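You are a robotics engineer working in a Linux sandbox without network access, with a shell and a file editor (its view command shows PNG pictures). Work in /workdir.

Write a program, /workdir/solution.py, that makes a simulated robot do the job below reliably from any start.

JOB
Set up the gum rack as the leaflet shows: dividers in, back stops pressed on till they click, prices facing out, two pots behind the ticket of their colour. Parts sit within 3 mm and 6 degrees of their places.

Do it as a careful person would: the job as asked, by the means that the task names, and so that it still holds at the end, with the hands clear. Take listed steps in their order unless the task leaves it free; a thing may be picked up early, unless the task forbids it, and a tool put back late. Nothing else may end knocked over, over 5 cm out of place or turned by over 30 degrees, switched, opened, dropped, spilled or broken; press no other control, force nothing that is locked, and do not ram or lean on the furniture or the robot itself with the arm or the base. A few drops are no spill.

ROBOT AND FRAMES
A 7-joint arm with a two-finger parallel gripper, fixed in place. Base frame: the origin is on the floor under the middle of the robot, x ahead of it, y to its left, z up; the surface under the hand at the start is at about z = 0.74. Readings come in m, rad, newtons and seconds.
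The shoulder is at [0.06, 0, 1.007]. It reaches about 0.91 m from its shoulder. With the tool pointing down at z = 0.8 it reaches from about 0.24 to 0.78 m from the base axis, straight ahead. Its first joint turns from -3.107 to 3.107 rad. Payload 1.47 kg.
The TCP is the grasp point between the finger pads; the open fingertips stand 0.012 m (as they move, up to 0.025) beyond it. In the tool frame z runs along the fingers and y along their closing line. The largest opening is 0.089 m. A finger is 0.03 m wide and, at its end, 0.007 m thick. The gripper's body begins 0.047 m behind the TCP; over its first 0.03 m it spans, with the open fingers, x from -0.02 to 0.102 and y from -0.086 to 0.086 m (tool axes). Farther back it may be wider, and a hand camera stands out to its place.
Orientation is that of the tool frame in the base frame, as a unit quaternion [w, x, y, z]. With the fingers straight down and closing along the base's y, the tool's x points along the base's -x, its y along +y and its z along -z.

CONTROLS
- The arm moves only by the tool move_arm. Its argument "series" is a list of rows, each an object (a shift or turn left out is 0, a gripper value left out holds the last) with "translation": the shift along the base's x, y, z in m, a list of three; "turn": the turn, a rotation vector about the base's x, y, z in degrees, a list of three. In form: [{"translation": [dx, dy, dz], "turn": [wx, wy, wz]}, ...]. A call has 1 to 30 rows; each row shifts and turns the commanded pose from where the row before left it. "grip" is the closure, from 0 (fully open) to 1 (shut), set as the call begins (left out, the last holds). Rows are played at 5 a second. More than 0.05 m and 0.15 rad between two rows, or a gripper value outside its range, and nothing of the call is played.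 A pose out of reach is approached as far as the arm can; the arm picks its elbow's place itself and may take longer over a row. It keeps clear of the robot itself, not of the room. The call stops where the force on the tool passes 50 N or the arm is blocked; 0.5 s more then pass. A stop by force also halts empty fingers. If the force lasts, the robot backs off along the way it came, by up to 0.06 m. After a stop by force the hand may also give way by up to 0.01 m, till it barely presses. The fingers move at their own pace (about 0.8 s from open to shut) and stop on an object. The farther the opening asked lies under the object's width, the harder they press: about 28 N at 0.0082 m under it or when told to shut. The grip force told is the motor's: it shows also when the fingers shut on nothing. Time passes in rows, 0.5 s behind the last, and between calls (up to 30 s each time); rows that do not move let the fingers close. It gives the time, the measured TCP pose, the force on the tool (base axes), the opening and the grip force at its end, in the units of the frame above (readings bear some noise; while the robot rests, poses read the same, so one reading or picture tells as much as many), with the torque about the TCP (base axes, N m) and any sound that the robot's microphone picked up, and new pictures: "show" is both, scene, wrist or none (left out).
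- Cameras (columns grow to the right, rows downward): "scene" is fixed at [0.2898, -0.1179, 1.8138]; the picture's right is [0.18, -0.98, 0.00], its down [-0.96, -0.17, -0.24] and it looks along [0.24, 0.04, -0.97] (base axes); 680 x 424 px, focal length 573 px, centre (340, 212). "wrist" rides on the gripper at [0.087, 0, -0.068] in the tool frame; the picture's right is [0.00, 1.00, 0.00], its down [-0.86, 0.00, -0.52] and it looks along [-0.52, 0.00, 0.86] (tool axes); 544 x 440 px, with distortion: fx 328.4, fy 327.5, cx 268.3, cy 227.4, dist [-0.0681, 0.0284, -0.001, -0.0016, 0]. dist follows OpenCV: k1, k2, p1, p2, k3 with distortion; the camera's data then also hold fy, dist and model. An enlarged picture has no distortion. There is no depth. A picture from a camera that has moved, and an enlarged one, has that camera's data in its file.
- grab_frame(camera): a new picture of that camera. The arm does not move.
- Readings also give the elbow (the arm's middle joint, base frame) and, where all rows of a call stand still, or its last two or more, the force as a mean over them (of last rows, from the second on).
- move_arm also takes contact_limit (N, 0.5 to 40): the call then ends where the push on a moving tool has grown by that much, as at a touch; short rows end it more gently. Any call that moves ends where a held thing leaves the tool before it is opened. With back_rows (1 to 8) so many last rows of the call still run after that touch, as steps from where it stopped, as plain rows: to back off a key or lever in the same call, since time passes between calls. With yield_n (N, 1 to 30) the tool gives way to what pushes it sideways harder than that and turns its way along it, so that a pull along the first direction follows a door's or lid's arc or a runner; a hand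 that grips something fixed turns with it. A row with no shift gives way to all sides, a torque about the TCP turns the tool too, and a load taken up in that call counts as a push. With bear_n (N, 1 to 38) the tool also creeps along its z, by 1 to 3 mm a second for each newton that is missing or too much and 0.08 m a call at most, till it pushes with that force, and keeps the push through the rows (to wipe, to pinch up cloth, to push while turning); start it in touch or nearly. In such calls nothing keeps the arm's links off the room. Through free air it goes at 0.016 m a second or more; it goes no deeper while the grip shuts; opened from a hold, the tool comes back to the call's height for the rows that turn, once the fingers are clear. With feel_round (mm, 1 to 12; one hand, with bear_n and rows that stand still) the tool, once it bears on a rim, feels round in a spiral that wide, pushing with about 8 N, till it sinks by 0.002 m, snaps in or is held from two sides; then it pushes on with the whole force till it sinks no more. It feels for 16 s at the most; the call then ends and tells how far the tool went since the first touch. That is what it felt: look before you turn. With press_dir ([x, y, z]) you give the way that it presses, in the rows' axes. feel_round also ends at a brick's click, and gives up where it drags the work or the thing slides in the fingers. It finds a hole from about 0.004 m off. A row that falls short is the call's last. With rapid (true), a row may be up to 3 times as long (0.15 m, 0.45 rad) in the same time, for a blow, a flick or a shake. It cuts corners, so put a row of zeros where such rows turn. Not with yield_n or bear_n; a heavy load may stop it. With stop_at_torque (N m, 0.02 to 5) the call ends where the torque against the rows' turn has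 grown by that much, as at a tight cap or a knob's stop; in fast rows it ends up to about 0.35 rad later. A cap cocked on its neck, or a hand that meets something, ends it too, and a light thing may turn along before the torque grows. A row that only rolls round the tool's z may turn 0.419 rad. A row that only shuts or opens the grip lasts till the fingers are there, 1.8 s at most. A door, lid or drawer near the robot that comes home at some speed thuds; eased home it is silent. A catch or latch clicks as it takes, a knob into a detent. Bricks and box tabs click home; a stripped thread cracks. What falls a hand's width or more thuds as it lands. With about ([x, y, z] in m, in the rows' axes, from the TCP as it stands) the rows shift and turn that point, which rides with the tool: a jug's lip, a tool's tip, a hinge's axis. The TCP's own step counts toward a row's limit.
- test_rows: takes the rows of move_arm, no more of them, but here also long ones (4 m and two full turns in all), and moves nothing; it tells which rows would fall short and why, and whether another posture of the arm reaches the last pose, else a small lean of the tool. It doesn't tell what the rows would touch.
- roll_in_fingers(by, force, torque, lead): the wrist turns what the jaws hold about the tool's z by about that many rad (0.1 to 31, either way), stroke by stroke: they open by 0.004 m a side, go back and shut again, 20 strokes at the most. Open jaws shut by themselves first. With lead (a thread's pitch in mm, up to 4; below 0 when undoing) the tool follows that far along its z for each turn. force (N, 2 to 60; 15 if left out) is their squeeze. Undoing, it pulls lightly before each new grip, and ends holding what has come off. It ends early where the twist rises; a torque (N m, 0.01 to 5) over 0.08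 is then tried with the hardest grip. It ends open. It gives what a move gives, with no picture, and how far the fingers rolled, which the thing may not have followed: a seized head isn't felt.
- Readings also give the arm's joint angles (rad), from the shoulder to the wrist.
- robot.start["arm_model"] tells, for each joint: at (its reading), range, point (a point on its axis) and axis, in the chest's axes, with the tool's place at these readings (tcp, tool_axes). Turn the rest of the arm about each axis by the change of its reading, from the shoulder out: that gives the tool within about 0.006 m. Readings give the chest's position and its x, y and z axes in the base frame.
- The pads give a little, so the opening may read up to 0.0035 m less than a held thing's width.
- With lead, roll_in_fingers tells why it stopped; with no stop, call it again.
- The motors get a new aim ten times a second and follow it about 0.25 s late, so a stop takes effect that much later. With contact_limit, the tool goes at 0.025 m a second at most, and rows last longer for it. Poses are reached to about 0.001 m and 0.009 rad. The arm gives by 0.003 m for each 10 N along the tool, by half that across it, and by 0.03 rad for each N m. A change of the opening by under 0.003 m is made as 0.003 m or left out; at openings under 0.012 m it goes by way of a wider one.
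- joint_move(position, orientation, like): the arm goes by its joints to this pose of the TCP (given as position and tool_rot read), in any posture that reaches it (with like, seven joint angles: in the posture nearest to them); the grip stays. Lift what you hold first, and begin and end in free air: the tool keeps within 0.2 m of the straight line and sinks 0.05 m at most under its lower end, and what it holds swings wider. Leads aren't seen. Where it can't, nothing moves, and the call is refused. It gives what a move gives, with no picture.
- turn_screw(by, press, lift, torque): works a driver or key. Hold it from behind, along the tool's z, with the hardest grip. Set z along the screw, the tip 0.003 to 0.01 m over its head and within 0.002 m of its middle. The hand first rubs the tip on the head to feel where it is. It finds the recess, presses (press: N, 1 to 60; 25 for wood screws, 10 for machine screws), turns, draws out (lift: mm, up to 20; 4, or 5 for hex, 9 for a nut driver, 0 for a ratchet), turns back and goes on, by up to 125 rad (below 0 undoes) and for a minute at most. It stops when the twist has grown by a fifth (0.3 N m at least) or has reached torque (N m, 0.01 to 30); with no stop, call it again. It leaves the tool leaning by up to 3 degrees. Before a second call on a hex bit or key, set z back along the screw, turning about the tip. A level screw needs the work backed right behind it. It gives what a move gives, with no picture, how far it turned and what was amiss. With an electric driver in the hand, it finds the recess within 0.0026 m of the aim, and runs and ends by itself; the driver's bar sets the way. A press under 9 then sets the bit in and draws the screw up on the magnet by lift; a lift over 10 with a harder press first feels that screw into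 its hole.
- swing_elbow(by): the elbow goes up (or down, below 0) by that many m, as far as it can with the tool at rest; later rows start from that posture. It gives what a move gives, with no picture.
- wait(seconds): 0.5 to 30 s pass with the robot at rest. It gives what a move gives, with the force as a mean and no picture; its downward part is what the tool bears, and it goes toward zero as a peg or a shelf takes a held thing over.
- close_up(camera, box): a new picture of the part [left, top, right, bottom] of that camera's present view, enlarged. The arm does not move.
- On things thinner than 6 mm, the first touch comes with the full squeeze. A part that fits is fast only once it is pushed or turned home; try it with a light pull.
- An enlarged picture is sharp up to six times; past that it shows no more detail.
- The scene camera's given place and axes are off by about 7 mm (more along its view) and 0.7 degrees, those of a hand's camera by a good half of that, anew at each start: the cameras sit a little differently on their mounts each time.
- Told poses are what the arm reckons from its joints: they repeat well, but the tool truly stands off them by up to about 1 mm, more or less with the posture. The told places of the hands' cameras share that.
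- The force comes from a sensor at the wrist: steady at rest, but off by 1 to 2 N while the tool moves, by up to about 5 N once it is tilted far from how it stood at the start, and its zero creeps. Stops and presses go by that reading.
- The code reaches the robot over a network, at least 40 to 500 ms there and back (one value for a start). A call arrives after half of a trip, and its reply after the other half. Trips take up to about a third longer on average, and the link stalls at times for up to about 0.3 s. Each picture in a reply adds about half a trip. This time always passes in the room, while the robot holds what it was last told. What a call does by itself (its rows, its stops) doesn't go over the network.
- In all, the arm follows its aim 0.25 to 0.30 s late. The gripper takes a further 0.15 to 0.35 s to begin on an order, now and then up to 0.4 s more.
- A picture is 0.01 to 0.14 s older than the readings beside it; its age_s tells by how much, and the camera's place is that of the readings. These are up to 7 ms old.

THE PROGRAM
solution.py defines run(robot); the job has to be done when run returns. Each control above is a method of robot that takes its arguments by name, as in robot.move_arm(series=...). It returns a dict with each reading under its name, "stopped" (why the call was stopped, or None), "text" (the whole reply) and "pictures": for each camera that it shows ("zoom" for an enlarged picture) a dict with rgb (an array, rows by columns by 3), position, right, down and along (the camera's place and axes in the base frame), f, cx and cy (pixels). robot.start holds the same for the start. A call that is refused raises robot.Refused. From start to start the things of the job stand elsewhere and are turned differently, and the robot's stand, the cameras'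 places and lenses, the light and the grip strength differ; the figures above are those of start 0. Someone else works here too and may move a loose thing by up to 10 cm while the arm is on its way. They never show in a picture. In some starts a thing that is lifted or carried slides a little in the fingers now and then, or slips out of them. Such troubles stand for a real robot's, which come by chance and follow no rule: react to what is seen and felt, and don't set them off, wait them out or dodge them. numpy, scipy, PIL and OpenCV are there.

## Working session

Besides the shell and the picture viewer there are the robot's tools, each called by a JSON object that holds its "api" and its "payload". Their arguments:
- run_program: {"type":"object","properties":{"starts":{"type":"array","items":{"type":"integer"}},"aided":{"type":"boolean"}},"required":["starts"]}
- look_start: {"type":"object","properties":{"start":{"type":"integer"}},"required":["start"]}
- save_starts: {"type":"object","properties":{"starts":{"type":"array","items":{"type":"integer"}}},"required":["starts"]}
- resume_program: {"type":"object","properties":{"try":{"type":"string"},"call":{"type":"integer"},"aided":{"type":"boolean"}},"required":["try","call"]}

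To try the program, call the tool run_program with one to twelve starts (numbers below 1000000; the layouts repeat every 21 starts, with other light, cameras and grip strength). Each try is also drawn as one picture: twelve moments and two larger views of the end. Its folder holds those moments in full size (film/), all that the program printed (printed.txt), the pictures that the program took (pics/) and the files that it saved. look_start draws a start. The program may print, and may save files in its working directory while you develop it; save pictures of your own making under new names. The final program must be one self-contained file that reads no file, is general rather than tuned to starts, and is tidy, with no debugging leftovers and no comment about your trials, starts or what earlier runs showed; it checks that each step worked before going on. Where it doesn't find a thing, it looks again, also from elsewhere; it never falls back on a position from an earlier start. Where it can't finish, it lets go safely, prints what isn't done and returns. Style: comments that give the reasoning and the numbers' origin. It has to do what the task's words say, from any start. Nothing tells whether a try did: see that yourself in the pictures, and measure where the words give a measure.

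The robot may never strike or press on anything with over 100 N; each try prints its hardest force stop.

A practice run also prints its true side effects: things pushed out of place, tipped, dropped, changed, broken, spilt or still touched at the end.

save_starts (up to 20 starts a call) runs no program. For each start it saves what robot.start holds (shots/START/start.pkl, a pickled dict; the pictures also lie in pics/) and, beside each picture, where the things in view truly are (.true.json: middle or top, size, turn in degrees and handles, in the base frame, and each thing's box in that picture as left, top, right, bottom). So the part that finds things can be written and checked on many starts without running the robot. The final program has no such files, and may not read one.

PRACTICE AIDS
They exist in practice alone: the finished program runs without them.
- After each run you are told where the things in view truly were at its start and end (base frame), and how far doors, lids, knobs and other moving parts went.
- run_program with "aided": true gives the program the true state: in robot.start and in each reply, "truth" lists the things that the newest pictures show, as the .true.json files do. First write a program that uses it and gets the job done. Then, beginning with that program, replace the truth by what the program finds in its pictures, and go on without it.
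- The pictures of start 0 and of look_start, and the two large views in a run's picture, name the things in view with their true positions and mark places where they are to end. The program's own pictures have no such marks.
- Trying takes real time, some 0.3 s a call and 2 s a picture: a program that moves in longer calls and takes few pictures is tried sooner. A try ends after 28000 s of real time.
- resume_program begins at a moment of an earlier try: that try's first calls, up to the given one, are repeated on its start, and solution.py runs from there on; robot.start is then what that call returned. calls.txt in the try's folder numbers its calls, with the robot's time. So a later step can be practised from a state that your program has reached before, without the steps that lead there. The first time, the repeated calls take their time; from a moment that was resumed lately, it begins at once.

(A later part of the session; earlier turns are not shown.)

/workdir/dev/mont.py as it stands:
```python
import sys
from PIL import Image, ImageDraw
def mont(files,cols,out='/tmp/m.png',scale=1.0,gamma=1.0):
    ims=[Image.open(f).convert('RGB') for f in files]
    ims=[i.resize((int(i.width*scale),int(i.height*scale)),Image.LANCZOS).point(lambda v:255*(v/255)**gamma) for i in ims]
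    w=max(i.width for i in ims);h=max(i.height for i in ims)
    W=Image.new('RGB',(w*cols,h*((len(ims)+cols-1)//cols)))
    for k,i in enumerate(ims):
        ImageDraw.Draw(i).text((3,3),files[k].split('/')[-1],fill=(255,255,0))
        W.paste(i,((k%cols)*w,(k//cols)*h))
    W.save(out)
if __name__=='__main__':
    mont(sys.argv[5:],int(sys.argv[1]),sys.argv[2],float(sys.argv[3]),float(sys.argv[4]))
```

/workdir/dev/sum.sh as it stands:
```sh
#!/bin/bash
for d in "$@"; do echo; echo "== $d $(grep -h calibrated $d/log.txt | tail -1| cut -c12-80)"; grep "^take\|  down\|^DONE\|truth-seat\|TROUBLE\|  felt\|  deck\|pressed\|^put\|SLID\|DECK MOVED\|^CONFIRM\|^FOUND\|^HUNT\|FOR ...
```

{"api": "run_program", "payload": {"starts": [42,43,44,45,46,47,48,49,50,51,52], "aided": true}}

```text
start 42: the program ran to its end; ended at 877 s after 544 calls; force stops 0; side effects: none; picture: runs/013_start42/film.png
truly, at the start (base frame, m): lane deck middle [0.49, -0.055, 0.752], turned -19.0 degrees; lane divider middle [0.587, 0.215, 0.772], turned -92.0 degrees; lane divider middle [0.586, 0.181, 0.772], turned -92.0 degrees; lane divider middle [0.585, 0.147, 0.772], turned -92.0 degrees; lane divider middle [0.584, 0.113, 0.772], turned -92.0 degrees; mint price ticket middle [0.606, 0.306, 0.774], turned -89.0 degrees; mint gum pot middle [0.728, -0.412, 0.78], turned -10.0 degrees; mint gum pot middle [0.51, -0.244, 0.78], turned -36.0 degrees; peach price ticket middle [0.654, 0.307, 0.774], turned -89.0 degrees; peach gum pot middle [0.626, -0.261, 0.78], turned 33.0 degrees; peach gum pot middle [0.439, -0.328, 0.78], turned -16.0 degrees; blueberry price ticket middle [0.558, 0.304, 0.774], turned -89.0 degrees; blueberry gum pot middle [0.555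, -0.418, 0.78], turned 72.0 degrees; blueberry gum pot middle [0.521, -0.328, 0.78], turned 21.0 degrees; back stop middle [0.393, 0.305, 0.771], turned -84.0 degrees; back stop middle [0.758, 0.281, 0.771], turned -111.0 degrees
truly, at the end (base frame, m): lane deck middle [0.493, -0.056, 0.752], turned -20.0 degrees; lane divider middle [0.58, -0.084, 0.773], turned -20.0 degrees; lane divider middle [0.522, -0.063, 0.773], turned -20.0 degrees; lane divider middle [0.465, -0.043, 0.773], turned -20.0 degrees; lane divider middle [0.406, -0.022, 0.773], turned -20.0 degrees; mint price ticket middle [0.405, -0.116, 0.775], turned -20.0 degrees; mint gum pot middle [0.419, -0.078, 0.792], turned 90.0 degrees; mint gum pot middle [0.436, -0.03, 0.792], turned -116.0 degrees; peach price ticket middle [0.464, -0.138, 0.775], turned -19.0 degrees; peach gum pot middle [0.477, -0.1, 0.792], turned -47.0 degrees; peach gum pot middle [0.495, -0.05, 0.792], turned -82.0 degrees; blueberry price ticket middle [0.522, -0.159, 0.775], turned -19.0 degrees; blueberry gum pot middle [0.536, -0.121, 0.792], turned 7.0 degrees; blueberry gum pot middle [0.553, -0.071, 0.792], turned 121.0 degrees; back stop middle [0.452, 0.015, 0.782], turned -19.0 degrees; back stop middle [0.569, -0.027, 0.782], turned -20.0 degrees
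slip blueberry pot [ 0.52  -0.328  0.844] 
The rack is set up.

start 43: the program ran to its end; ended at 1312 s after 625 calls; force stops 0; side effects: none; picture: runs/013_start43/film.png
truly, at the start (base frame, m): lane deck middle [0.462, -0.078, 0.752], turned -18.0 degrees; lane divider middle [0.553, 0.2, 0.772], turned -77.0 degrees; lane divider middle [0.561, 0.167, 0.772], turned -77.0 degrees; lane divider middle [0.568, 0.134, 0.772], turned -77.0 degrees; lane divider middle [0.576, 0.101, 0.772], turned -77.0 degrees; mint price ticket middle [0.567, 0.296, 0.774], turned -86.0 degrees; mint gum pot middle [0.719, -0.38, 0.78], turned 14.0 degrees; mint gum pot middle [0.64, -0.215, 0.78], turned -16.0 degrees; peach price ticket middle [0.615, 0.3, 0.774], turned -86.0 degrees; peach gum pot middle [0.621, -0.296, 0.78], turned 25.0 degrees; peach gum pot middle [0.579, -0.462, 0.78], turned 1.0 degrees; blueberry price ticket middle [0.519, 0.293, 0.774], turned -86.0 degrees; blueberry gum pot middle [0.605, -0.38, 0.78], turned 50.0 degrees; blueberry gum pot middle [0.434, -0.326, 0.78], turned 4.0 degrees; back stop middle [0.38, 0.246, 0.771], turned -77.0 degrees; back stop middle [0.762, 0.392, 0.771], turned -78.0 degrees
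truly, at the end (base frame, m): lane deck middle [0.464, -0.079, 0.752], turned -19.0 degrees; lane divider middle [0.554, -0.106, 0.773], turned -19.0 degrees; lane divider middle [0.495, -0.086, 0.773], turned -19.0 degrees; lane divider middle [0.377, -0.046, 0.773], turned -19.0 degrees; lane divider middle [0.436, -0.066, 0.773], turned -19.0 degrees; mint price ticket middle [0.378, -0.142, 0.775], turned -19.0 degrees; mint gum pot middle [0.719, -0.38, 0.78], turned 14.0 degrees; mint gum pot middle [0.407, -0.054, 0.792], turned -165.0 degrees; peach price ticket middle [0.436, -0.161, 0.775], turned -18.0 degrees; peach gum pot middle [0.559, -0.343, 0.765], turned -31.0 degrees; peach gum pot middle [0.579, -0.462, 0.78], turned 1.0 degrees; blueberry price ticket middle [0.496, -0.182, 0.775], turned -18.0 degrees; blueberry gum pot middle [0.605, -0.38, 0.78], turned 50.0 degrees; blueberry gum pot middle [0.434, -0.326, 0.78], turned 4.0 degrees; back stop middle [0.423, -0.009, 0.782], turned -18.0 degrees; back stop middle [0.54, -0.048, 0.782], turned -18.0 degrees
slip mint pot [ 0.64  -0.215  0.76 ] 
slip peach pot [ 0.619 -0.293  0.845] 
Not done: peach pot, blueberry pot, mint pot, peach pot, blueberry pot (there is no way to move the peach pot).

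start 44: the program ran to its end; ended at 833 s after 536 calls; force stops 0; side effects: none; picture: runs/013_start44/film.png
truly, at the start (base frame, m): lane deck middle [0.259, -0.311, 0.752], turned -137.0 degrees; lane divider middle [0.631, -0.306, 0.772], turned -160.0 degrees; lane divider middle [0.599, -0.318, 0.772], turned -160.0 degrees; lane divider middle [0.567, -0.33, 0.772], turned -160.0 degrees; lane divider middle [0.535, -0.341, 0.772], turned -160.0 degrees; mint price ticket middle [0.61, -0.116, 0.774], turned -129.0 degrees; mint gum pot middle [0.173, -0.771, 0.78], turned -28.0 degrees; mint gum pot middle [0.308, -0.528, 0.78], turned -82.0 degrees; peach price ticket middle [0.647, -0.146, 0.774], turned -129.0 degrees; peach gum pot middle [0.362, -0.615, 0.78], turned -16.0 degrees; peach gum pot middle [0.054, -0.547, 0.78], turned -49.0 degrees; blueberry price ticket middle [0.572, -0.086, 0.774], turned -129.0 degrees; blueberry gum pot middle [0.223, -0.656, 0.78], turned 16.0 degrees; blueberry gum pot middle [0.146, -0.475, 0.78], turned 8.0 degrees; back stop middle [0.675, -0.016, 0.771], turned -129.0 degrees; back stop middle [0.786, -0.212, 0.771], turned -163.0 degrees
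truly, at the end (base frame, m): lane deck middle [0.26, -0.312, 0.752], turned -137.0 degrees; lane divider middle [0.193, -0.377, 0.773], turned -137.0 degrees; lane divider middle [0.238, -0.335, 0.773], turned -137.0 degrees; lane divider middle [0.285, -0.293, 0.773], turned -137.0 degrees; lane divider middle [0.33, -0.251, 0.773], turned -137.0 degrees; mint price ticket middle [0.246, -0.206, 0.775], turned -137.0 degrees; mint gum pot middle [0.274, -0.236, 0.792], turned 0.0 degrees; mint gum pot middle [0.31, -0.275, 0.792], turned -70.0 degrees; peach price ticket middle [0.2, -0.248, 0.775], turned -136.0 degrees; peach gum pot middle [0.228, -0.279, 0.792], turned -2.0 degrees; peach gum pot middle [0.263, -0.317, 0.792], turned -3.0 degrees; blueberry price ticket middle [0.155, -0.29, 0.775], turned -137.0 degrees; blueberry gum pot middle [0.183, -0.321, 0.792], turned 45.0 degrees; blueberry gum pot middle [0.218, -0.359, 0.792], turned 36.0 degrees; back stop middle [0.341, -0.309, 0.782], turned -137.0 degrees; back stop middle [0.25, -0.393, 0.782], turned -137.0 degrees
The rack is set up.

start 45: the program ran to its end; ended at 847 s after 551 calls; force stops 0; side effects: none; picture: runs/013_start45/film.png
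truly, at the start (base frame, m): lane deck middle [0.536, 0.022, 0.752], turned 171.0 degrees; lane divider middle [0.611, 0.273, 0.772], turned -87.0 degrees; lane divider middle [0.613, 0.239, 0.772], turned -87.0 degrees; lane divider middle [0.614, 0.205, 0.772], turned -87.0 degrees; lane divider middle [0.616, 0.171, 0.772], turned -87.0 degrees; mint price ticket middle [0.637, 0.374, 0.774], turned -94.0 degrees; mint gum pot middle [0.641, -0.403, 0.78], turned -22.0 degrees; mint gum pot middle [0.482, -0.14, 0.78], turned -34.0 degrees; peach price ticket middle [0.685, 0.371, 0.774], turned -94.0 degrees; peach gum pot middle [0.682, -0.184, 0.78], turned 2.0 degrees; peach gum pot middle [0.411, -0.269, 0.78], turned -33.0 degrees; blueberry price ticket middle [0.589, 0.377, 0.774], turned -94.0 degrees; blueberry gum pot middle [0.674, -0.305, 0.78], turned 53.0 degrees; blueberry gum pot middle [0.576, -0.223, 0.78], turned 32.0 degrees; back stop middle [0.496, 0.528, 0.771], turned -98.0 degrees; back stop middle [0.705, 0.493, 0.771], turned -103.0 degrees
truly, at the end (base frame, m): lane deck middle [0.539, 0.023, 0.752], turned 172.0 degrees; lane divider middle [0.447, 0.035, 0.773], turned 172.0 degrees; lane divider middle [0.508, 0.025, 0.773], turned 172.0 degrees; lane divider middle [0.569, 0.016, 0.773], turned 172.0 degrees; lane divider middle [0.63, 0.007, 0.773], turned 172.0 degrees; mint price ticket middle [0.612, 0.101, 0.775], turned 172.0 degrees; mint gum pot middle [0.607, 0.059, 0.792], turned -90.0 degrees; mint gum pot middle [0.599, 0.007, 0.792], turned 63.0 degrees; peach price ticket middle [0.552, 0.11, 0.775], turned 172.0 degrees; peach gum pot middle [0.546, 0.068, 0.792], turned 100.0 degrees; peach gum pot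 middle [0.538, 0.018, 0.792], turned -100.0 degrees; blueberry price ticket middle [0.49, 0.118, 0.775], turned 172.0 degrees; blueberry gum pot middle [0.484, 0.077, 0.792], turned 163.0 degrees; blueberry gum pot middle [0.476, 0.027, 0.792], turned 144.0 degrees; back stop middle [0.47, -0.021, 0.782], turned 171.0 degrees; back stop middle [0.531, -0.03, 0.782], turned 172.0 degrees
The rack is set up.

start 46: the program ran to its end; ended at 1156 s after 582 calls; force stops 0; side effects: none; picture: runs/013_start46/film.png
truly, at the start (base frame, m): lane deck middle [0.528, -0.065, 0.752], turned 98.0 degrees; lane divider middle [0.583, 0.202, 0.772], turned -86.0 degrees; lane divider middle [0.585, 0.169, 0.772], turned -86.0 degrees; lane divider middle [0.588, 0.135, 0.772], turned -86.0 degrees; lane divider middle [0.591, 0.101, 0.772], turned -86.0 degrees; mint price ticket middle [0.529, 0.291, 0.774], turned -101.0 degrees; mint gum pot middle [0.527, -0.533, 0.78], turned -81.0 degrees; mint gum pot middle [0.472, -0.242, 0.78], turned -2.0 degrees; peach price ticket middle [0.577, 0.281, 0.774], turned -101.0 degrees; peach gum pot middle [0.694, -0.234, 0.78], turned -4.0 degrees; peach gum pot middle [0.554, -0.457, 0.78], turned 5.0 degrees; blueberry price ticket middle [0.482, 0.3, 0.774], turned -101.0 degrees; blueberry gum pot middle [0.613, -0.38, 0.78], turned 75.0 degrees; blueberry gum pot middle [0.529, -0.348, 0.78], turned 20.0 degrees; back stop middle [0.388, 0.36, 0.771], turned -110.0 degrees; back stop middle [0.65, 0.406, 0.771], turned -76.0 degrees
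truly, at the end (base frame, m): lane deck middle [0.375, -0.218, 0.752], turned -168.0 degrees; lane divider middle [0.286, -0.239, 0.773], turned 12.0 degrees; lane divider middle [0.344, -0.226, 0.773], turned 12.0 degrees; lane divider middle [0.406, -0.213, 0.773], turned 12.0 degrees; lane divider middle [0.466, -0.202, 0.773], turned 12.0 degrees; mint price ticket middle [0.529, 0.29, 0.774], turned -101.0 degrees; mint gum pot middle [0.527, -0.533, 0.78], turned -81.0 degrees; mint gum pot middle [0.431, 0.079, 0.765], turned 132.0 degrees; peach price ticket middle [0.576, 0.281, 0.774], turned -101.0 degrees; peach gum pot middle [0.694, -0.234, 0.78], turned -4.0 degrees; peach gum pot middle [0.554, -0.457, 0.78], turned 5.0 degrees; blueberry price ticket middle [0.482, 0.3, 0.774], turned -101.0 degrees; blueberry gum pot middle [0.613, -0.38, 0.78], turned 75.0 degrees; blueberry gum pot middle [0.529, -0.348, 0.78], turned 20.0 degrees; back stop middle [0.375, 0.44, 0.771], turned -113.0 degrees; back stop middle [0.579, -0.087, 0.76], turned -71.0 degrees
slip back stop [ 0.433 -0.267  0.821] snap
slip back stop [0.638 0.359 0.845] 
slip back stop [ 0.546 -0.047  0.845] thud
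slip back stop [ 0.641 -0.057  0.846] thudthud
Not done: back stop, back stop, mint ticket, peach ticket, blueberry ticket, mint pot, peach pot, blueberry pot, mint pot, peach pot, blueberry pot (there is no way to move the back stop).

start 47: the program ran to its end; ended at 928 s after 563 calls; force stops 0; side effects: none; picture: runs/013_start47/film.png
truly, at the start (base frame, m): lane deck middle [0.532, -0.104, 0.752], turned -1.0 degrees; lane divider middle [0.641, 0.166, 0.772], turned -89.0 degrees; lane divider middle [0.642, 0.132, 0.772], turned -89.0 degrees; lane divider middle [0.642, 0.098, 0.772], turned -89.0 degrees; lane divider middle [0.642, 0.064, 0.772], turned -89.0 degrees; mint price ticket middle [0.503, 0.283, 0.774], turned -87.0 degrees; mint gum pot middle [0.665, -0.468, 0.78], turned -8.0 degrees; mint gum pot middle [0.45, -0.265, 0.78], turned -14.0 degrees; peach price ticket middle [0.551, 0.285, 0.774], turned -87.0 degrees; peach gum pot middle [0.699, -0.199, 0.78], turned 25.0 degrees; peach gum pot middle [0.408, -0.449, 0.78], turned -158.0 degrees; blueberry price ticket middle [0.456, 0.28, 0.774], turned -87.0 degrees; blueberry gum pot middle [0.615, -0.36, 0.78], turned 51.0 degrees; blueberry gum pot middle [0.558, -0.273, 0.78], turned -129.0 degrees; back stop middle [0.466, 0.389, 0.771], turned -63.0 degrees; back stop middle [0.744, 0.258, 0.771], turned -125.0 degrees
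truly, at the end (base frame, m): lane deck middle [0.535, -0.104, 0.752], turned -1.0 degrees; lane divider middle [0.628, -0.104, 0.773], turned -1.0 degrees; lane divider middle [0.566, -0.103, 0.773], turned -1.0 degrees; lane divider middle [0.505, -0.1, 0.773], turned -1.0 degrees; lane divider middle [0.442, -0.1, 0.773], turned -1.0 degrees; mint price ticket middle [0.471, -0.191, 0.775], turned -1.0 degrees; mint gum pot middle [0.474, -0.097, 0.792], turned -54.0 degrees; mint gum pot middle [0.473, -0.149, 0.792], turned -61.0 degrees; peach price ticket middle [0.534, -0.192, 0.775], turned -1.0 degrees; peach gum pot middle [0.535, -0.15, 0.792], turned -50.0 degrees; peach gum pot middle [0.536, -0.098, 0.792], turned 155.0 degrees; blueberry price ticket middle [0.595, -0.193, 0.775], turned -1.0 degrees; blueberry gum pot middle [0.596, -0.152, 0.792], turned 169.0 degrees; blueberry gum pot middle [0.597, -0.1, 0.792], turned 169.0 degrees; back stop middle [0.475, -0.05, 0.782], turned -1.0 degrees; back stop middle [0.599, -0.053, 0.782], turned 0.0 degrees
The rack is set up.

start 48: the program ran to its end; ended at 1206 s after 574 calls; force stops 0; side effects: none; picture: runs/013_start48/film.png
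truly, at the start (base frame, m): lane deck middle [0.623, -0.056, 0.752], turned 165.0 degrees; lane divider middle [0.557, 0.213, 0.772], turned -87.0 degrees; lane divider middle [0.56, 0.179, 0.772], turned -87.0 degrees; lane divider middle [0.562, 0.145, 0.772], turned -87.0 degrees; lane divider middle [0.564, 0.111, 0.772], turned -87.0 degrees; mint price ticket middle [0.583, 0.298, 0.774], turned -84.0 degrees; mint gum pot middle [0.73, -0.41, 0.78], turned -2.0 degrees; mint gum pot middle [0.442, -0.151, 0.78], turned 1.0 degrees; peach price ticket middle [0.631, 0.303, 0.774], turned -84.0 degrees; peach gum pot middle [0.669, -0.268, 0.78], turned 30.0 degrees; peach gum pot middle [0.49, -0.425, 0.78], turned -31.0 degrees; blueberry price ticket middle [0.535, 0.293, 0.774], turned -84.0 degrees; blueberry gum pot middle [0.556, -0.253, 0.78], turned 17.0 degrees; blueberry gum pot middle [0.48, -0.333, 0.78], turned 2.0 degrees; back stop middle [0.398, 0.272, 0.771], turned -117.0 degrees; back stop middle [0.774, 0.384, 0.771], turned -83.0 degrees
truly, at the end (base frame, m): lane deck middle [0.63, -0.057, 0.752], turned 166.0 degrees; lane divider middle [0.539, -0.037, 0.773], turned 166.0 degrees; lane divider middle [0.599, -0.052, 0.773], turned 166.0 degrees; lane divider middle [0.66, -0.066, 0.773], turned 166.0 degrees; lane divider middle [0.72, -0.082, 0.773], turned 166.0 degrees; mint price ticket middle [0.711, 0.013, 0.775], turned 167.0 degrees; mint gum pot middle [0.73, -0.41, 0.78], turned -2.0 degrees; mint gum pot middle [0.69, -0.077, 0.792], turned 92.0 degrees; peach price ticket middle [0.651, 0.028, 0.775], turned 167.0 degrees; peach gum pot middle [0.669, -0.268, 0.78], turned 30.0 degrees; peach gum pot middle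 [0.536, -0.358, 0.765], turned -53.0 degrees; blueberry price ticket middle [0.59, 0.043, 0.775], turned 166.0 degrees; blueberry gum pot middle [0.556, -0.253, 0.78], turned 17.0 degrees; blueberry gum pot middle [0.478, -0.329, 0.781], turned 10.0 degrees; back stop middle [0.678, -0.123, 0.782], turned 166.0 degrees; back stop middle [0.558, -0.094, 0.782], turned 166.0 degrees
slip peach pot [ 0.491 -0.424  0.846] 
Not done: peach pot, blueberry pot, mint pot, peach pot, blueberry pot (there is no way to move the peach pot).

start 49: the program ran to its end; ended at 1018 s after 622 calls; force stops 0; side effects: none; picture: runs/013_start49/film.png
truly, at the start (base frame, m): lane deck middle [0.499, -0.119, 0.752], turned -25.0 degrees; lane divider middle [0.609, 0.158, 0.772], turned -90.0 degrees; lane divider middle [0.61, 0.124, 0.772], turned -90.0 degrees; lane divider middle [0.61, 0.09, 0.772], turned -90.0 degrees; lane divider middle [0.61, 0.056, 0.772], turned -90.0 degrees; mint price ticket middle [0.561, 0.238, 0.774], turned -79.0 degrees; mint gum pot middle [0.634, -0.55, 0.78], turned 1.0 degrees; mint gum pot middle [0.519, -0.302, 0.78], turned -54.0 degrees; peach price ticket middle [0.608, 0.247, 0.774], turned -79.0 degrees; peach gum pot middle [0.611, -0.305, 0.78], turned 26.0 degrees; peach gum pot middle [0.392, -0.37, 0.78], turned -14.0 degrees; blueberry price ticket middle [0.514, 0.229, 0.774], turned -79.0 degrees; blueberry gum pot middle [0.622, -0.466, 0.78], turned 59.0 degrees; blueberry gum pot middle [0.49, -0.423, 0.78], turned 39.0 degrees; back stop middle [0.383, 0.295, 0.771], turned -82.0 degrees; back stop middle [0.722, 0.292, 0.771], turned -95.0 degrees
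truly, at the end (base frame, m): lane deck middle [0.502, -0.12, 0.752], turned -25.0 degrees; lane divider middle [0.588, -0.157, 0.773], turned -25.0 degrees; lane divider middle [0.531, -0.132, 0.773], turned -25.0 degrees; lane divider middle [0.475, -0.105, 0.773], turned -25.0 degrees; lane divider middle [0.419, -0.078, 0.773], turned -25.0 degrees; mint price ticket middle [0.408, -0.172, 0.775], turned -25.0 degrees; mint gum pot middle [0.427, -0.135, 0.792], turned 112.0 degrees; mint gum pot middle [0.45, -0.087, 0.792], turned 41.0 degrees; peach price ticket middle [0.465, -0.198, 0.775], turned -25.0 degrees; peach gum pot middle [0.482, -0.161, 0.792], turned -59.0 degrees; peach gum pot middle [0.504, -0.114, 0.792], turned -86.0 degrees; blueberry price ticket middle [0.521, -0.224, 0.775], turned -25.0 degrees; blueberry gum pot middle [0.539, -0.189, 0.792], turned -13.0 degrees; blueberry gum pot middle [0.561, -0.141, 0.792], turned -32.0 degrees; back stop middle [0.581, -0.099, 0.782], turned -24.0 degrees; back stop middle [0.525, -0.072, 0.782], turned -25.0 degrees
The rack is set up.

start 50: the program ran to its end; ended at 951 s after 557 calls; force stops 0; side effects: none; picture: runs/013_start50/film.png
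truly, at the start (base frame, m): lane deck middle [0.432, -0.054, 0.752], turned -168.0 degrees; lane divider middle [0.52, 0.21, 0.772], turned -84.0 degrees; lane divider middle [0.523, 0.176, 0.772], turned -84.0 degrees; lane divider middle [0.527, 0.142, 0.772], turned -84.0 degrees; lane divider middle [0.53, 0.109, 0.772], turned -84.0 degrees; mint price ticket middle [0.634, 0.303, 0.774], turned -89.0 degrees; mint gum pot middle [0.696, -0.416, 0.78], turned 14.0 degrees; mint gum pot middle [0.429, -0.247, 0.78], turned 95.0 degrees; peach price ticket middle [0.682, 0.304, 0.774], turned -89.0 degrees; peach gum pot middle [0.601, -0.295, 0.78], turned 13.0 degrees; peach gum pot middle [0.418, -0.365, 0.78], turned -82.0 degrees; blueberry price ticket middle [0.586, 0.302, 0.774], turned -89.0 degrees; blueberry gum pot middle [0.614, -0.401, 0.78], turned 33.0 degrees; blueberry gum pot middle [0.508, -0.365, 0.78], turned -156.0 degrees; back stop middle [0.489, 0.344, 0.771], turned -77.0 degrees; back stop middle [0.677, 0.398, 0.771], turned -68.0 degrees
truly, at the end (base frame, m): lane deck middle [0.433, -0.053, 0.752], turned -168.0 degrees; lane divider middle [0.343, -0.075, 0.773], turned -168.0 degrees; lane divider middle [0.404, -0.062, 0.773], turned -168.0 degrees; lane divider middle [0.464, -0.049, 0.773], turned -168.0 degrees; lane divider middle [0.525, -0.036, 0.773], turned -168.0 degrees; mint price ticket middle [0.475, 0.045, 0.775], turned -168.0 degrees; mint gum pot middle [0.484, 0.005, 0.792], turned -32.0 degrees; mint gum pot middle [0.495, -0.046, 0.792], turned 149.0 degrees; peach price ticket middle [0.414, 0.032, 0.775], turned -167.0 degrees; peach gum pot middle [0.424, -0.008, 0.792], turned 146.0 degrees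; peach gum pot middle [0.434, -0.059, 0.792], turned 63.0 degrees; blueberry price ticket middle [0.353, 0.019, 0.775], turned -167.0 degrees; blueberry gum pot middle [0.363, -0.021, 0.792], turned -15.0 degrees; blueberry gum pot middle [0.374, -0.072, 0.792], turned -9.0 degrees; back stop middle [0.505, -0.092, 0.782], turned -167.0 degrees; back stop middle [0.384, -0.118, 0.782], turned -168.0 degrees
The rack is set up.

start 51: the program ran to its end; ended at 935 s after 547 calls; force stops 0; side effects: none; picture: runs/013_start51/film.png
truly, at the start (base frame, m): lane deck middle [0.636, 0.057, 0.752], turned 4.0 degrees; lane divider middle [0.446, 0.321, 0.772], turned -79.0 degrees; lane divider middle [0.453, 0.288, 0.772], turned -79.0 degrees; lane divider middle [0.459, 0.255, 0.772], turned -79.0 degrees; lane divider middle [0.466, 0.221, 0.772], turned -79.0 degrees; mint price ticket middle [0.655, 0.303, 0.774], turned -85.0 degrees; mint gum pot middle [0.623, -0.34, 0.78], turned -21.0 degrees; mint gum pot middle [0.41, -0.078, 0.78], turned -152.0 degrees; peach price ticket middle [0.703, 0.308, 0.774], turned -85.0 degrees; peach gum pot middle [0.683, -0.115, 0.78], turned 16.0 degrees; peach gum pot middle [0.511, -0.319, 0.78], turned -11.0 degrees; blueberry price ticket middle [0.607, 0.299, 0.774], turned -85.0 degrees; blueberry gum pot middle [0.733, -0.238, 0.78], turned 50.0 degrees; blueberry gum pot middle [0.533, -0.229, 0.78], turned 13.0 degrees; back stop middle [0.633, 0.431, 0.771], turned -125.0 degrees; back stop middle [0.736, 0.417, 0.771], turned -128.0 degrees
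truly, at the end (base frame, m): lane deck middle [0.643, 0.058, 0.752], turned 4.0 degrees; lane divider middle [0.736, 0.066, 0.773], turned 4.0 degrees; lane divider middle [0.675, 0.062, 0.773], turned 4.0 degrees; lane divider middle [0.612, 0.058, 0.773], turned 4.0 degrees; lane divider middle [0.551, 0.054, 0.773], turned 4.0 degrees; mint price ticket middle [0.586, -0.034, 0.775], turned 4.0 degrees; mint gum pot middle [0.585, 0.009, 0.792], turned 103.0 degrees; mint gum pot middle [0.582, 0.06, 0.792], turned -42.0 degrees; peach price ticket middle [0.648, -0.029, 0.775], turned 3.0 degrees; peach gum pot middle [0.646, 0.012, 0.792], turned 123.0 degrees; peach gum pot middle [0.643, 0.064, 0.792], turned 111.0 degrees; blueberry price ticket middle [0.711, -0.024, 0.775], turned 4.0 degrees; blueberry gum pot middle [0.707, 0.016, 0.791], turned 157.0 degrees; blueberry gum pot middle [0.704, 0.068, 0.792], turned -44.0 degrees; back stop middle [0.64, 0.111, 0.782], turned 4.0 degrees; back stop middle [0.701, 0.115, 0.782], turned 4.0 degrees
The rack is set up.

start 52: the program ran to its end; ended at 991 s after 600 calls; force stops 0; side effects: none; picture: runs/013_start52/film.png
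truly, at the start (base frame, m): lane deck middle [0.428, -0.077, 0.752], turned -105.0 degrees; lane divider middle [0.641, 0.219, 0.772], turned -89.0 degrees; lane divider middle [0.642, 0.185, 0.772], turned -89.0 degrees; lane divider middle [0.643, 0.151, 0.772], turned -89.0 degrees; lane divider middle [0.643, 0.117, 0.772], turned -89.0 degrees; mint price ticket middle [0.626, 0.305, 0.774], turned -91.0 degrees; mint gum pot middle [0.708, -0.347, 0.78], turned -7.0 degrees; mint gum pot middle [0.648, -0.173, 0.78], turned -19.0 degrees; peach price ticket middle [0.674, 0.305, 0.774], turned -91.0 degrees; peach gum pot middle [0.617, -0.272, 0.78], turned 11.0 degrees; peach gum pot middle [0.593, -0.478, 0.78], turned -19.0 degrees; blueberry price ticket middle [0.578, 0.306, 0.774], turned -91.0 degrees; blueberry gum pot middle [0.609, -0.367, 0.78], turned -6.0 degrees; blueberry gum pot middle [0.515, -0.348, 0.78], turned 44.0 degrees; back stop middle [0.468, 0.248, 0.771], turned -114.0 degrees; back stop middle [0.671, 0.412, 0.771], turned -67.0 degrees
truly, at the end (base frame, m): lane deck middle [0.429, -0.08, 0.752], turned -104.0 degrees; lane divider middle [0.408, -0.17, 0.773], turned -104.0 degrees; lane divider middle [0.425, -0.11, 0.773], turned -104.0 degrees; lane divider middle [0.44, -0.05, 0.773], turned -105.0 degrees; lane divider middle [0.455, 0.01, 0.773], turned -104.0 degrees; mint price ticket middle [0.36, 0.002, 0.775], turned -105.0 degrees; mint gum pot middle [0.401, -0.009, 0.792], turned -74.0 degrees; mint gum pot middle [0.451, -0.021, 0.792], turned -18.0 degrees; peach price ticket middle [0.343, -0.058, 0.775], turned -104.0 degrees; peach gum pot middle [0.435, -0.081, 0.792], turned 27.0 degrees; peach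 gum pot middle [0.385, -0.069, 0.792], turned 12.0 degrees; blueberry price ticket middle [0.329, -0.118, 0.775], turned -104.0 degrees; blueberry gum pot middle [0.37, -0.128, 0.792], turned 10.0 degrees; blueberry gum pot middle [0.419, -0.141, 0.792], turned 59.0 degrees; back stop middle [0.496, -0.033, 0.782], turned -104.0 degrees; back stop middle [0.465, -0.153, 0.782], turned -104.0 degrees
The rack is set up.
```

```bash
cd /workdir && bash dev/sum.sh runs/013_start4[2368] | cut -c1-1500
```

```text
== runs/013_start42 [-0.44 -0.15 -2.41 0.90 3.38 -3.81] [1.00 0.93 0.93 0.98] <490.2 -56.
 |d: -0.8 |d: 3.1 |d: -0.3 |d: -0.8 |bs: SLID[-0.87,4.62,14.91/0.99 1.0 p20 |bs: 1.0 p20 T-62.8,-0.3 |bs10: SLID[-0.69,5.20,13.39/0.98 0.7 p29 |mt: 1.2 |pt: -1.3 |bt: -1.4 |mp: 0.1 |pp: 0.4 |bp: SLIP C0.11T C0.32T H FOUND |bp: -0.4 |mp20: -0.1 |pp: 0.5 |bp: 0.1
slip blueberry pot [ 0.52  -0.328  0.844] 
The rack is set up.

== runs/013_start43 [-0.33 -0.28 -2.57 -0.03 2.40 -6.10] [1.00 0.94 0.94 0.99] <462.2 -78
 |d: -0.5 |d: -0.2 |d: -0.8 |d: -0.7 |bs: 1.4 p29 |bs: 0.7 p29 T-62.5,-0.5 |bs20: REST-None/19 -0.4 |bs: 0.4 p29 |mt: -1.3 |pt: -1.2 |bt: -0.8 |mp: SLIP C0.38T |mp: -0.3 I-1.5,0.2 |pp: SLIP C0.08F C0.11F H FOUND |pp14: REST-None/70 7.0 C0.11F C0.19F H FOUND TROUBLE there is no way to move the peach pot H FOUND TROUBLE there is no way to move the peach pot H FOUND TROUBLE there is no way to move the peach pot H FOUND TROUBLE there is no way to move the peach pot H FOUND TROUBLE there is no way to move the peach pot H FOUND TROUBLE there is no way to move the peach pot H FOUND TROUBLE there is no way to move the peach pot H FOUND TROUBLE there is no way to move the peach pot H FOUND TROUBLE there is no way to move the peach pot H FOUND TROUBLE there is no way to move the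 peach pot H FOUND TROUBLE there is no way to move the peach pot H FOUND TROUBLE there is no way to move the peach pot
slip mint pot [ 0.64  -0.215  0.76 ] 
slip peach pot [ 0.619 -0.293  0.845] 
Not done: peach pot, blueberry pot, mint pot, peach pot, blueberry pot (there is no way to move the peach pot).

== runs/013_start46 [-0.30 0.13 -2.08 3.69 2.32 -1.58] [1.00 0.96 0.98 0.97] <528.5 -64.8
 |d: -0.6 |d: -0.0 |d: -0.5 |d: 0.4 |bs: TROUBLE the back stop is not where it was |bs5: SLID[0.24,9.63,12.96/0.95 7.4 7.7 FELT0.1 NOSNAP SLID[1.03,-4.24,1.02/0.96 9.2 FELT-0.1 NOSNAP TROUBLE the back stop does not go in REST-None/4 TROUBLE the table is not bare there REST-None/4 TROUBLE the table is not bare there REST-None/4 SLIP C0.19F C0.26F H FOUND I-121.0,54.9 T-336.7,-606.2 |bs: SLIP H FOUND |bs: d0.06 DECKMOVED [  visit deck GONE] [  visit deck GONE] [  visit deck GONE] TROUBLE no deck is to be seen REST-None/0 5.2 C0.47T C0.51T H FOUND |bs: SLIP H FOUND |bs: d0.00 DECKMOVED [  visit deck GONE] [  visit deck GONE] [  visit deck GONE] TROUBLE no deck is to be seen REST-None/0 11.1 C0.34T C0.36T H FOUND |bs: d0.05 DECKMOVED [  visit deck GONE] [  visit deck GONE] [  visit deck GONE] TROUBLE no deck is to be seen REST-None/0 SLIP C0.07F C0.10F H FOUND TROUBLE there is no way to move the back stop H FOUND TROUBLE there is no way to move the back stop H FOUND TROUBLE there is no way to move the back stop H FOUND TROUBLE there is no way to move the back stop H FOUND TROUBLE there is no way to move the back stop H FOUND TROUBLE there is no way to move the back stop H FOUND TROUBLE there is no way to move the back stop H FOUND TROUBLE there is no way to move the back stop
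slip back stop [ 0.546 -0.047  0.845] thud
slip back stop [ 0.641 -0.057  0.846] thudthud
Not done: back stop, back stop, mint ticket, peach ticket, blueberry ticket, mint pot, peach pot, blueberry pot, mint pot, peach pot, blueberry pot (there is no way to move the back stop).

== runs/013_start48 [0.24 -0.10 -1.85 1.21 -3.21 -4.98] [1.00 0.87 0.76 0.89] <622.1 -55.
 |d: 5.7 |d: -0.4 |d: -0.5 |d: -0.5 |bs: 0.7 p29 |bs: 1.1 p20 C0.74T T-61.6,-0.3 |bs25: REST-None/24 -0.4 |bs: 0.4 p20 |mt: -1.1 |pt: d0.59 -0.8 |bt: d0.59 -0.3 |mp: -0.4 I-0.8,1.5 |pp: SLIP C0.05F C0.12F H FOUND TROUBLE there is no way to move the peach pot H FOUND TROUBLE there is no way to move the peach pot H FOUND TROUBLE there is no way to move the peach pot H FOUND TROUBLE there is no way to move the peach pot H FOUND TROUBLE there is no way to move the peach pot H FOUND TROUBLE there is no way to move the peach pot H FOUND TROUBLE there is no way to move the peach pot H FOUND TROUBLE there is no way to move the peach pot H FOUND TROUBLE there is no way to move the peach pot H FOUND TROUBLE there is no way to move the peach pot H FOUND TROUBLE there is no way to move the peach pot H FOUND TROUBLE there is no way to move the peach pot H FOUND TROUBLE there is no way to move the peach pot
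slip peach pot [ 0.491 -0.424  0.846] 
Not done: peach pot, blueberry pot, mint pot, peach pot, blueberry pot (there is no way to move the peach pot).
```

```bash
cd /workdir && for s in 43 48; do echo == $s; awk '/TROUBLE SLIP peach/{p=1} p' runs/013_start$s/log.txt | grep -v "^      t\|   fit\|attitude\|  cand" | cut -c1-200 | head -40; done
```

```text
== 43
TROUBLE SLIP peach pot <619.1 -292.5 845.4|-0.3 -0.2 148.8> 
CONFIRM peach pot [-1.46 0.29 0.01 0.79 -1.48 -0.39] 0.08 False
CONFIRM peach pot [0.27 1.71 -0.00 0.24 -0.23 0.57] 0.11 False
HUNT peach pot None [669.73 -262.01] [703.17 -237.07]
  settled <643.5 -285.1 763.0|-105.6 -30.8 -102.5> 0.97 0.98 737.77
FOUND peach pot <643.5 -285.1 765.3|-105.6 -30.8 -102.5>
    truth-est [-0.31 0.06 -0.52] 130.00 -52.50 91
  seated? 284.74 90.00
  direct inf
  by rest 4.11 3720 5
take peach pot <643.5 -285.1 765.3|-105.5 -46.4 -111.9> grip <11.3 -0.0 34.0|-0.0 -100.0 -0.0> 50.50 0.00 lean 14.11
  hover <643.8 -285.1 764.3|-105.3 -46.6 -111.8> [-0.99 -0.04 0.31 3.81 1.18 -0.01] 0.98
    truth-est [0.63 0.16 -0.84] 130.00 127.90 91
  at grasp [0.82 0.40 0.06 0.93 1.56 -4.87] [-0.21 0.86 -0.18 1.38 -0.13 0.87 -0.89]
  gripped 49.20
  lifted 49.50 None
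put None <592.1 -294.3 744.1|5.2 -9.1 59.8> lean 70.09
  down 6.99 stopped in row 4: the force on the tool changed by as much as was asked; the commanded pose now lies on the row's line, as far along as the tool got [1.39 -0.62 6.99 5.37 -0.34 3.08]
CONFIRM peach pot [0.86 -0.92 -0.16 0.66 0.62 0.79] 0.11 False
CONFIRM peach pot [2.94 -2.24 -0.64 1.20 5.45 0.83] 0.19 False
HUNT peach pot None [532.44 -376.93] [552.43 -344.53]
  settled <580.3 -308.6 763.3|60.2 -68.2 25.8> 0.91 0.92 738.02
FOUND peach pot <580.3 -308.6 765.3|60.2 -68.2 25.8>
    truth-est [-0.18 -0.36 0.23] -31.00 -32.10 91
  seated? 293.67 90.00
  direct inf
  by rest inf 3696 None
TROUBLE there is no way to move the peach pot
HUNT peach pot None [535.43 -371.39] [556.98 -336.24]
  settled <580.4 -308.6 763.4|60.2 -68.3 25.7> 0.96 0.95 738.12
FOUND peach pot <580.4 -308.6 765.3|60.2 -68.3 25.7>
    truth-est [-0.20 -0.31 0.31] -31.00 -32.20 91
  seated? 293.65 90.00
  direct inf
  by rest inf 3696 None
TROUBLE there is no way to move the peach pot
HUNT peach pot None [535.94 -371.12] [557.24 -336.08]
  settled <580.0 -309.6 763.0|60.2 -68.2 25.8> 0.87 0.87 737.73
FOUND peach pot <580.0 -309.6 765.3|60.2 -68.2 25.8>
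    truth-est [-0.29 -0.11 -0.72] -31.00 -32.10 91
== 48
TROUBLE SLIP peach pot <490.7 -424.0 845.7|-0.1 -0.1 135.3> 
CONFIRM peach pot [1.72 -3.32 -0.03 0.26 -0.03 -0.22] 0.05 False
CONFIRM peach pot [0.92 -1.64 0.02 3.95 -2.51 -0.41] 0.12 False
HUNT peach pot None [531.15 -354.97] [562.66 -330.25]
  settled <504.0 -381.8 763.9|-46.9 77.0 10.0> 0.88 0.94 738.64
FOUND peach pot <504.0 -381.8 765.5|-46.9 77.0 10.0>
    truth-est [0.75 -0.45 -0.34] -53.00 -52.20 91
  seated? 343.74 90.00
  direct inf
  by rest inf 3696 None
TROUBLE there is no way to move the peach pot
HUNT peach pot None [528.49 -359.04] [560.90 -332.68]
  settled <504.2 -382.1 763.8|-53.5 72.4 2.3> 0.89 0.92 738.55
FOUND peach pot <504.2 -382.1 765.5|-53.5 72.4 2.3>
    truth-est [0.73 -0.19 -0.33] -53.00 -52.00 91
  seated? 343.90 90.00
  direct inf
  by rest inf 3696 None
TROUBLE there is no way to move the peach pot
HUNT peach pot None [529.37 -358.62] [561.42 -332.61]
  settled <503.8 -381.6 763.1|-105.4 -31.1 -102.2> 0.86 0.89 737.82
FOUND peach pot <503.8 -381.6 765.5|-105.4 -31.1 -102.2>
    truth-est [-0.39 1.16 -0.32] -53.00 -52.10 91
  seated? 343.59 90.00
  direct inf
  by rest inf 3720 None
TROUBLE there is no way to move the peach pot
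HUNT peach pot None [528.78 -358.68] [560.65 -332.41]
  settled <503.8 -382.0 763.7|-46.9 77.0 10.0> 0.88 0.88 738.47
FOUND peach pot <503.8 -382.0 765.5|-46.9 77.0 10.0>
    truth-est [0.74 -0.42 -0.01] -53.00 -52.30 91
  seated? 344.02 90.00
  direct inf
  by rest inf 3696 None
TROUBLE there is no way to move the peach pot
HUNT peach pot None [528.94 -358.97] [560.83 -332.51]
  settled <504.3 -381.6 763.2|-2.3 95.1 56.5> 0.89 0.88 737.92
FOUND peach pot <504.3 -381.6 765.5|-2.3 95.1 56.5>
    truth-est [-0.05 -0.93 -0.65] -53.00 127.80 91
  seated? 343.46 90.00
```

```bash
cd /workdir && ls runs/013_start43/stray*.jpg | head -3 && python3 dev/mont.py 1 /tmp/m.jpg 0.8 0.8 runs/013_start43/stray001.jpg runs/013_start43/stray002.jpg runs/013_start48/stray001.jpg && awk '/^put None/{p=1} p' runs/013_start43/log.txt | head -24 | cut -c1-260
```

```text
runs/013_start43/stray001.jpg
runs/013_start43/stray002.jpg
runs/013_start43/stray003.jpg
put None <534.9 397.5 740.1|-0.0 -0.0 -90.0> lean 19.88
      t 397.80 [511.20 397.30 904.00] w 43.90 F [-0.50 0.20 0.20] j [0.81 0.34 -0.02 1.87 -0.37 0.71 1.04]  
      t 402.20 [513.60 397.50 818.90] w 43.90 F [-0.30 0.20 0.10] j [0.82 0.49 -0.06 1.92 -0.45 0.52 1.14]  
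      t 404.60 [514.10 396.80 808.80] w 43.90 F [-0.50 0.00 0.30] j [0.83 0.51 -0.07 1.92 -0.45 0.50 1.15]  
      t 406.00 [513.90 397.10 803.60] w 43.90 F [-0.50 0.00 0.10] j [0.83 0.52 -0.07 1.92 -0.46 0.48 1.15]  
      t 408.20 [514.60 397.60 799.20] w 43.90 F [-0.20 -0.30 0.70] j [0.83 0.53 -0.07 1.92 -0.46 0.48 1.16] stopped in row 7: the force on the tool changed by as much as was asked; the commanded pose now lies on the row's line, as far along as the tool got {'s
  down -0.38 stopped in row 7: the force on the tool changed by as much as was asked; the commanded pose now lies on the row's line, as far along as the tool got [-0.19 2.59 -0.38 6.97 1.97 0.35]
      t 409.60 [513.70 397.20 799.20] w 58.10 F [-0.20 0.00 0.40] j [0.83 0.53 -0.07 1.92 -0.46 0.48 1.16]  
      t 411.40 [498.70 397.00 841.40] w 58.10 F [-0.20 0.10 0.30] j [0.84 0.41 -0.05 1.96 -0.44 0.56 1.14]  
      t 412.60 [498.00 397.50 873.90] w 58.10 F [-0.40 0.20 0.40] j [0.83 0.36 -0.04 1.94 -0.41 0.63 1.10]  
      t 414.30 [498.00 397.40 873.50] w 88.80 F [-0.30 0.00 0.40] j [0.83 0.36 -0.04 1.94 -0.41 0.63 1.10]  
      t 416.10 [546.20 393.80 938.70] w 88.80 F [-0.20 0.30 0.80] j [0.64 0.56 0.06 1.34 -0.03 1.23 0.79]  
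   fit 227 [0.46 1.44 -0.20 -0.00 0.67 -12.01] agree 0.87 [255]
CONFIRM back stop [0.45 1.44 -0.20 -0.00 0.67 -12.01] 0.87 True
  direct 0.12
take back stop <536.4 397.1 739.9|0.0 0.0 -90.7> grip <0.0 -18.0 61.8|180.0 0.0 0.0> 5.00 0.00 lean 0.04
      t 418.80 [546.30 393.70 938.70] w 18.80 F [-0.30 0.40 0.80] j [0.64 0.56 0.06 1.35 -0.03 1.23 0.79]  
      t 422.00 [519.40 396.40 869.30] w 18.80 F [-0.40 0.20 0.80] j [0.85 0.56 -0.18 1.57 0.12 1.03 2.22]  
      t 424.00 [518.00 398.20 847.00] w 18.80 F [-0.40 0.30 0.80] j [0.86 0.59 -0.18 1.59 0.12 0.98 2.24]  
   fit 228 [0.62 0.07 0.38 0.12 0.46 -4.82] agree 0.99 [236]
  hover <536.3 396.5 739.5|0.0 0.0 -90.4> [0.54 -0.07 -0.37 0.11 -0.46 4.82] 0.99
    truth-est [-0.46 -0.30 0.52] -91.00 -90.40 0
      t 425.60 [518.20 396.70 847.00] w 18.80 F [-0.40 0.20 0.90] j [0.85 0.58 -0.17 1.60 0.12 0.97 2.21]  
      t 428.60 [518.40 396.30 800.40] w 18.80 F [-0.50 0.20 1.00] j [0.85 0.65 -0.17 1.62 0.13 0.88 2.21]  
```

View /tmp/m.jpg

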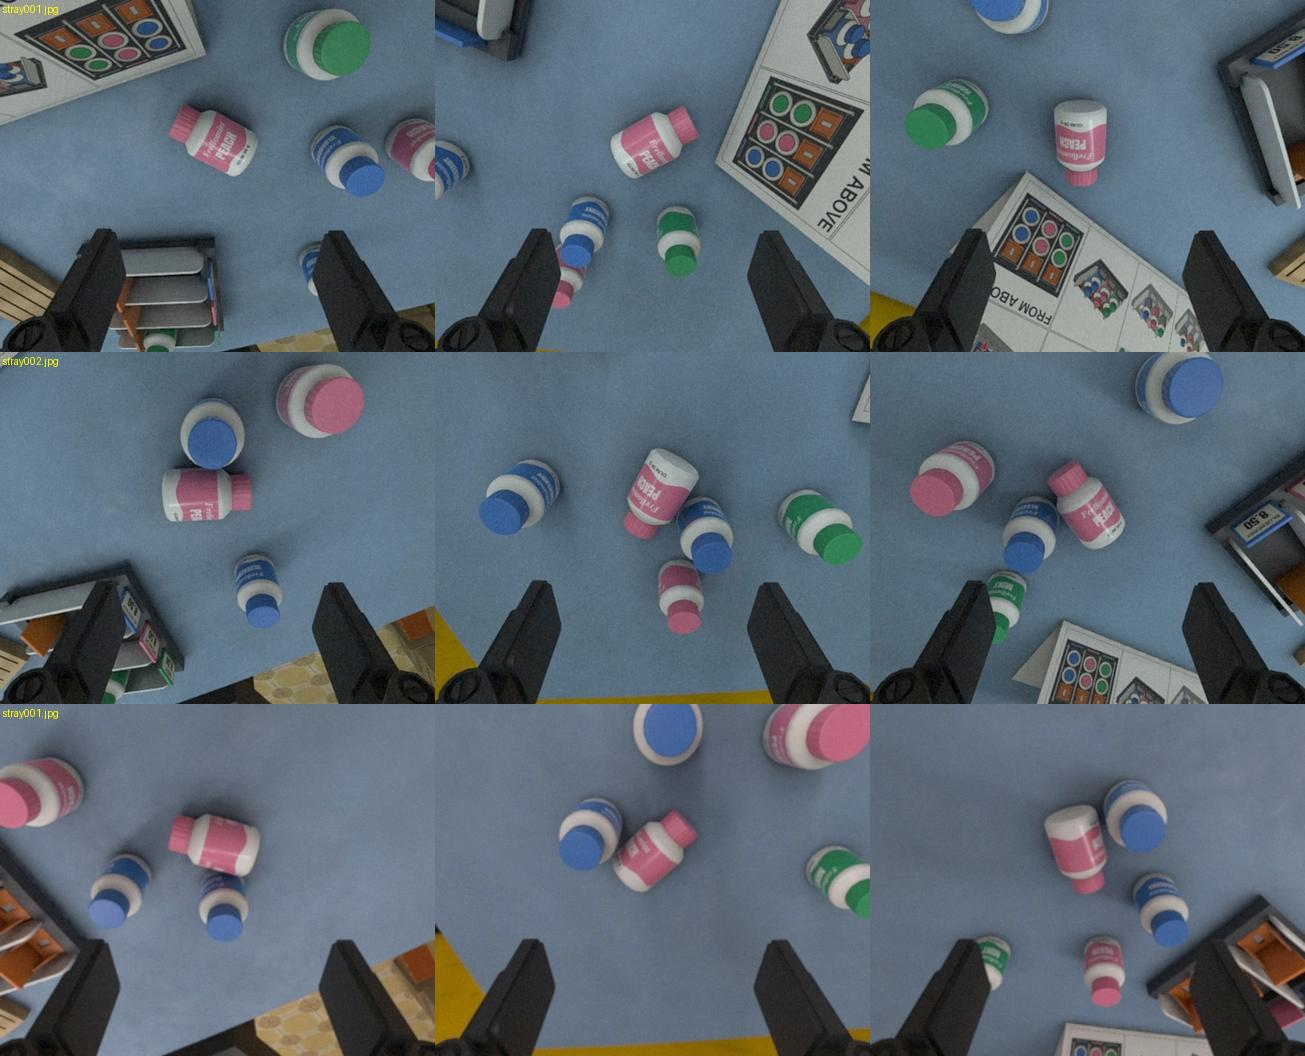

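```bash
cd /workdir && awk '/^take peach pot <643/{p=1} p' runs/013_start43/log.txt | grep -v "   fit" | head -26 | cut -c1-190 | sed 's/stopped in row \([0-9]*\).*/STOP\1/'
```

```text
take peach pot <643.5 -285.1 765.3|-105.5 -46.4 -111.9> grip <11.3 -0.0 34.0|-0.0 -100.0 -0.0> 50.50 0.00 lean 14.11
      t 801.40 [509.70 -220.50 1100.10] w 64.70 F [-0.10 -0.60 0.00] j [-0.29 -0.35 -0.14 2.25 -0.09 0.65 0.06]  
      t 805.20 [670.50 -252.30 874.20] w 64.70 F [-0.30 -0.20 0.60] j [-0.18 0.72 -0.20 1.32 -0.13 1.07 -0.90]  
      t 808.40 [670.90 -252.40 820.20] w 64.70 F [-0.20 -0.40 0.50] j [-0.19 0.79 -0.19 1.37 -0.13 0.96 -0.88]  
  hover <643.8 -285.1 764.3|-105.3 -46.6 -111.8> [-0.99 -0.04 0.31 3.81 1.18 -0.01] 0.98
    truth-est [0.63 0.16 -0.84] 130.00 127.90 91
      t 810.10 [670.40 -251.50 819.70] w 64.70 F [-0.30 -0.40 0.80] j [-0.18 0.78 -0.19 1.38 -0.13 0.95 -0.89]  
      t 813.00 [670.40 -262.30 775.70] w 64.70 F [-0.40 -0.70 0.60] j [-0.21 0.87 -0.18 1.36 -0.13 0.89 -0.89]  
      t 814.30 [668.70 -263.10 775.40] w 64.70 F [0.00 -0.60 0.60] j [-0.21 0.86 -0.18 1.38 -0.13 0.87 -0.89]  
  at grasp [0.82 0.40 0.06 0.93 1.56 -4.87] [-0.21 0.86 -0.18 1.38 -0.13 0.87 -0.89]
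      t 816.50 [668.80 -263.10 775.60] w 49.20 F [-0.10 -0.50 0.70] j [-0.21 0.86 -0.18 1.38 -0.13 0.87 -0.89]  
  gripped 49.20
      t 818.10 [669.20 -263.00 795.90] w 49.50 F [-0.30 -0.60 0.20] j [-0.21 0.83 -0.18 1.37 -0.13 0.90 -0.90]  
  lifted 49.50 None
put None <592.1 -294.3 744.1|5.2 -9.1 59.8> lean 70.09
      t 824.90 [603.80 -286.20 889.30] w 49.20 F [0.10 -0.10 0.80] j [0.71 1.13 -1.22 1.74 -0.04 0.80 1.59]  
      t 826.70 [593.40 -290.80 883.60] w 49.20 F [0.10 0.30 0.80] j [0.52 1.36 -1.22 1.29 -0.01 1.33 1.78]  
      t 831.10 [595.40 -288.30 799.30] w 49.20 F [0.20 0.40 1.10] j [0.47 1.48 -1.13 1.22 0.02 1.30 1.88]  
      t 833.70 [595.70 -288.90 787.70] w 49.20 F [0.10 0.20 1.10] j [0.46 1.50 -1.12 1.20 0.03 1.30 1.89]  
      t 835.10 [595.90 -288.50 785.70] w 49.20 F [-0.80 1.40 5.50] j [0.45 1.50 -1.12 1.19 0.03 1.30 1.90]  
      t 836.70 [596.20 -288.70 785.80] w 49.20 F [-0.20 0.00 2.30] j [0.45 1.50 -1.12 1.19 0.03 1.31 1.89] STOP4
  down 6.99 STOP4
      t 838.30 [595.60 -288.50 785.40] w 63.70 F [0.30 0.40 1.70] j [0.45 1.50 -1.12 1.19 0.03 1.31 1.89]  
      t 840.10 [616.70 -251.60 800.00] w 63.70 F [0.20 0.10 1.70] j [0.45 1.50 -1.11 1.06 0.02 1.44 1.90]  
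      t 841.50 [616.40 -251.80 869.40] w 63.70 F [0.10 0.20 1.40] j [0.49 1.39 -1.16 1.13 -0.02 1.45 1.82]  
      t 843.40 [616.30 -251.80 869.10] w 88.40 F [0.00 0.20 1.30] j [0.49 1.39 -1.16 1.13 -0.02 1.45 1.82]  
```

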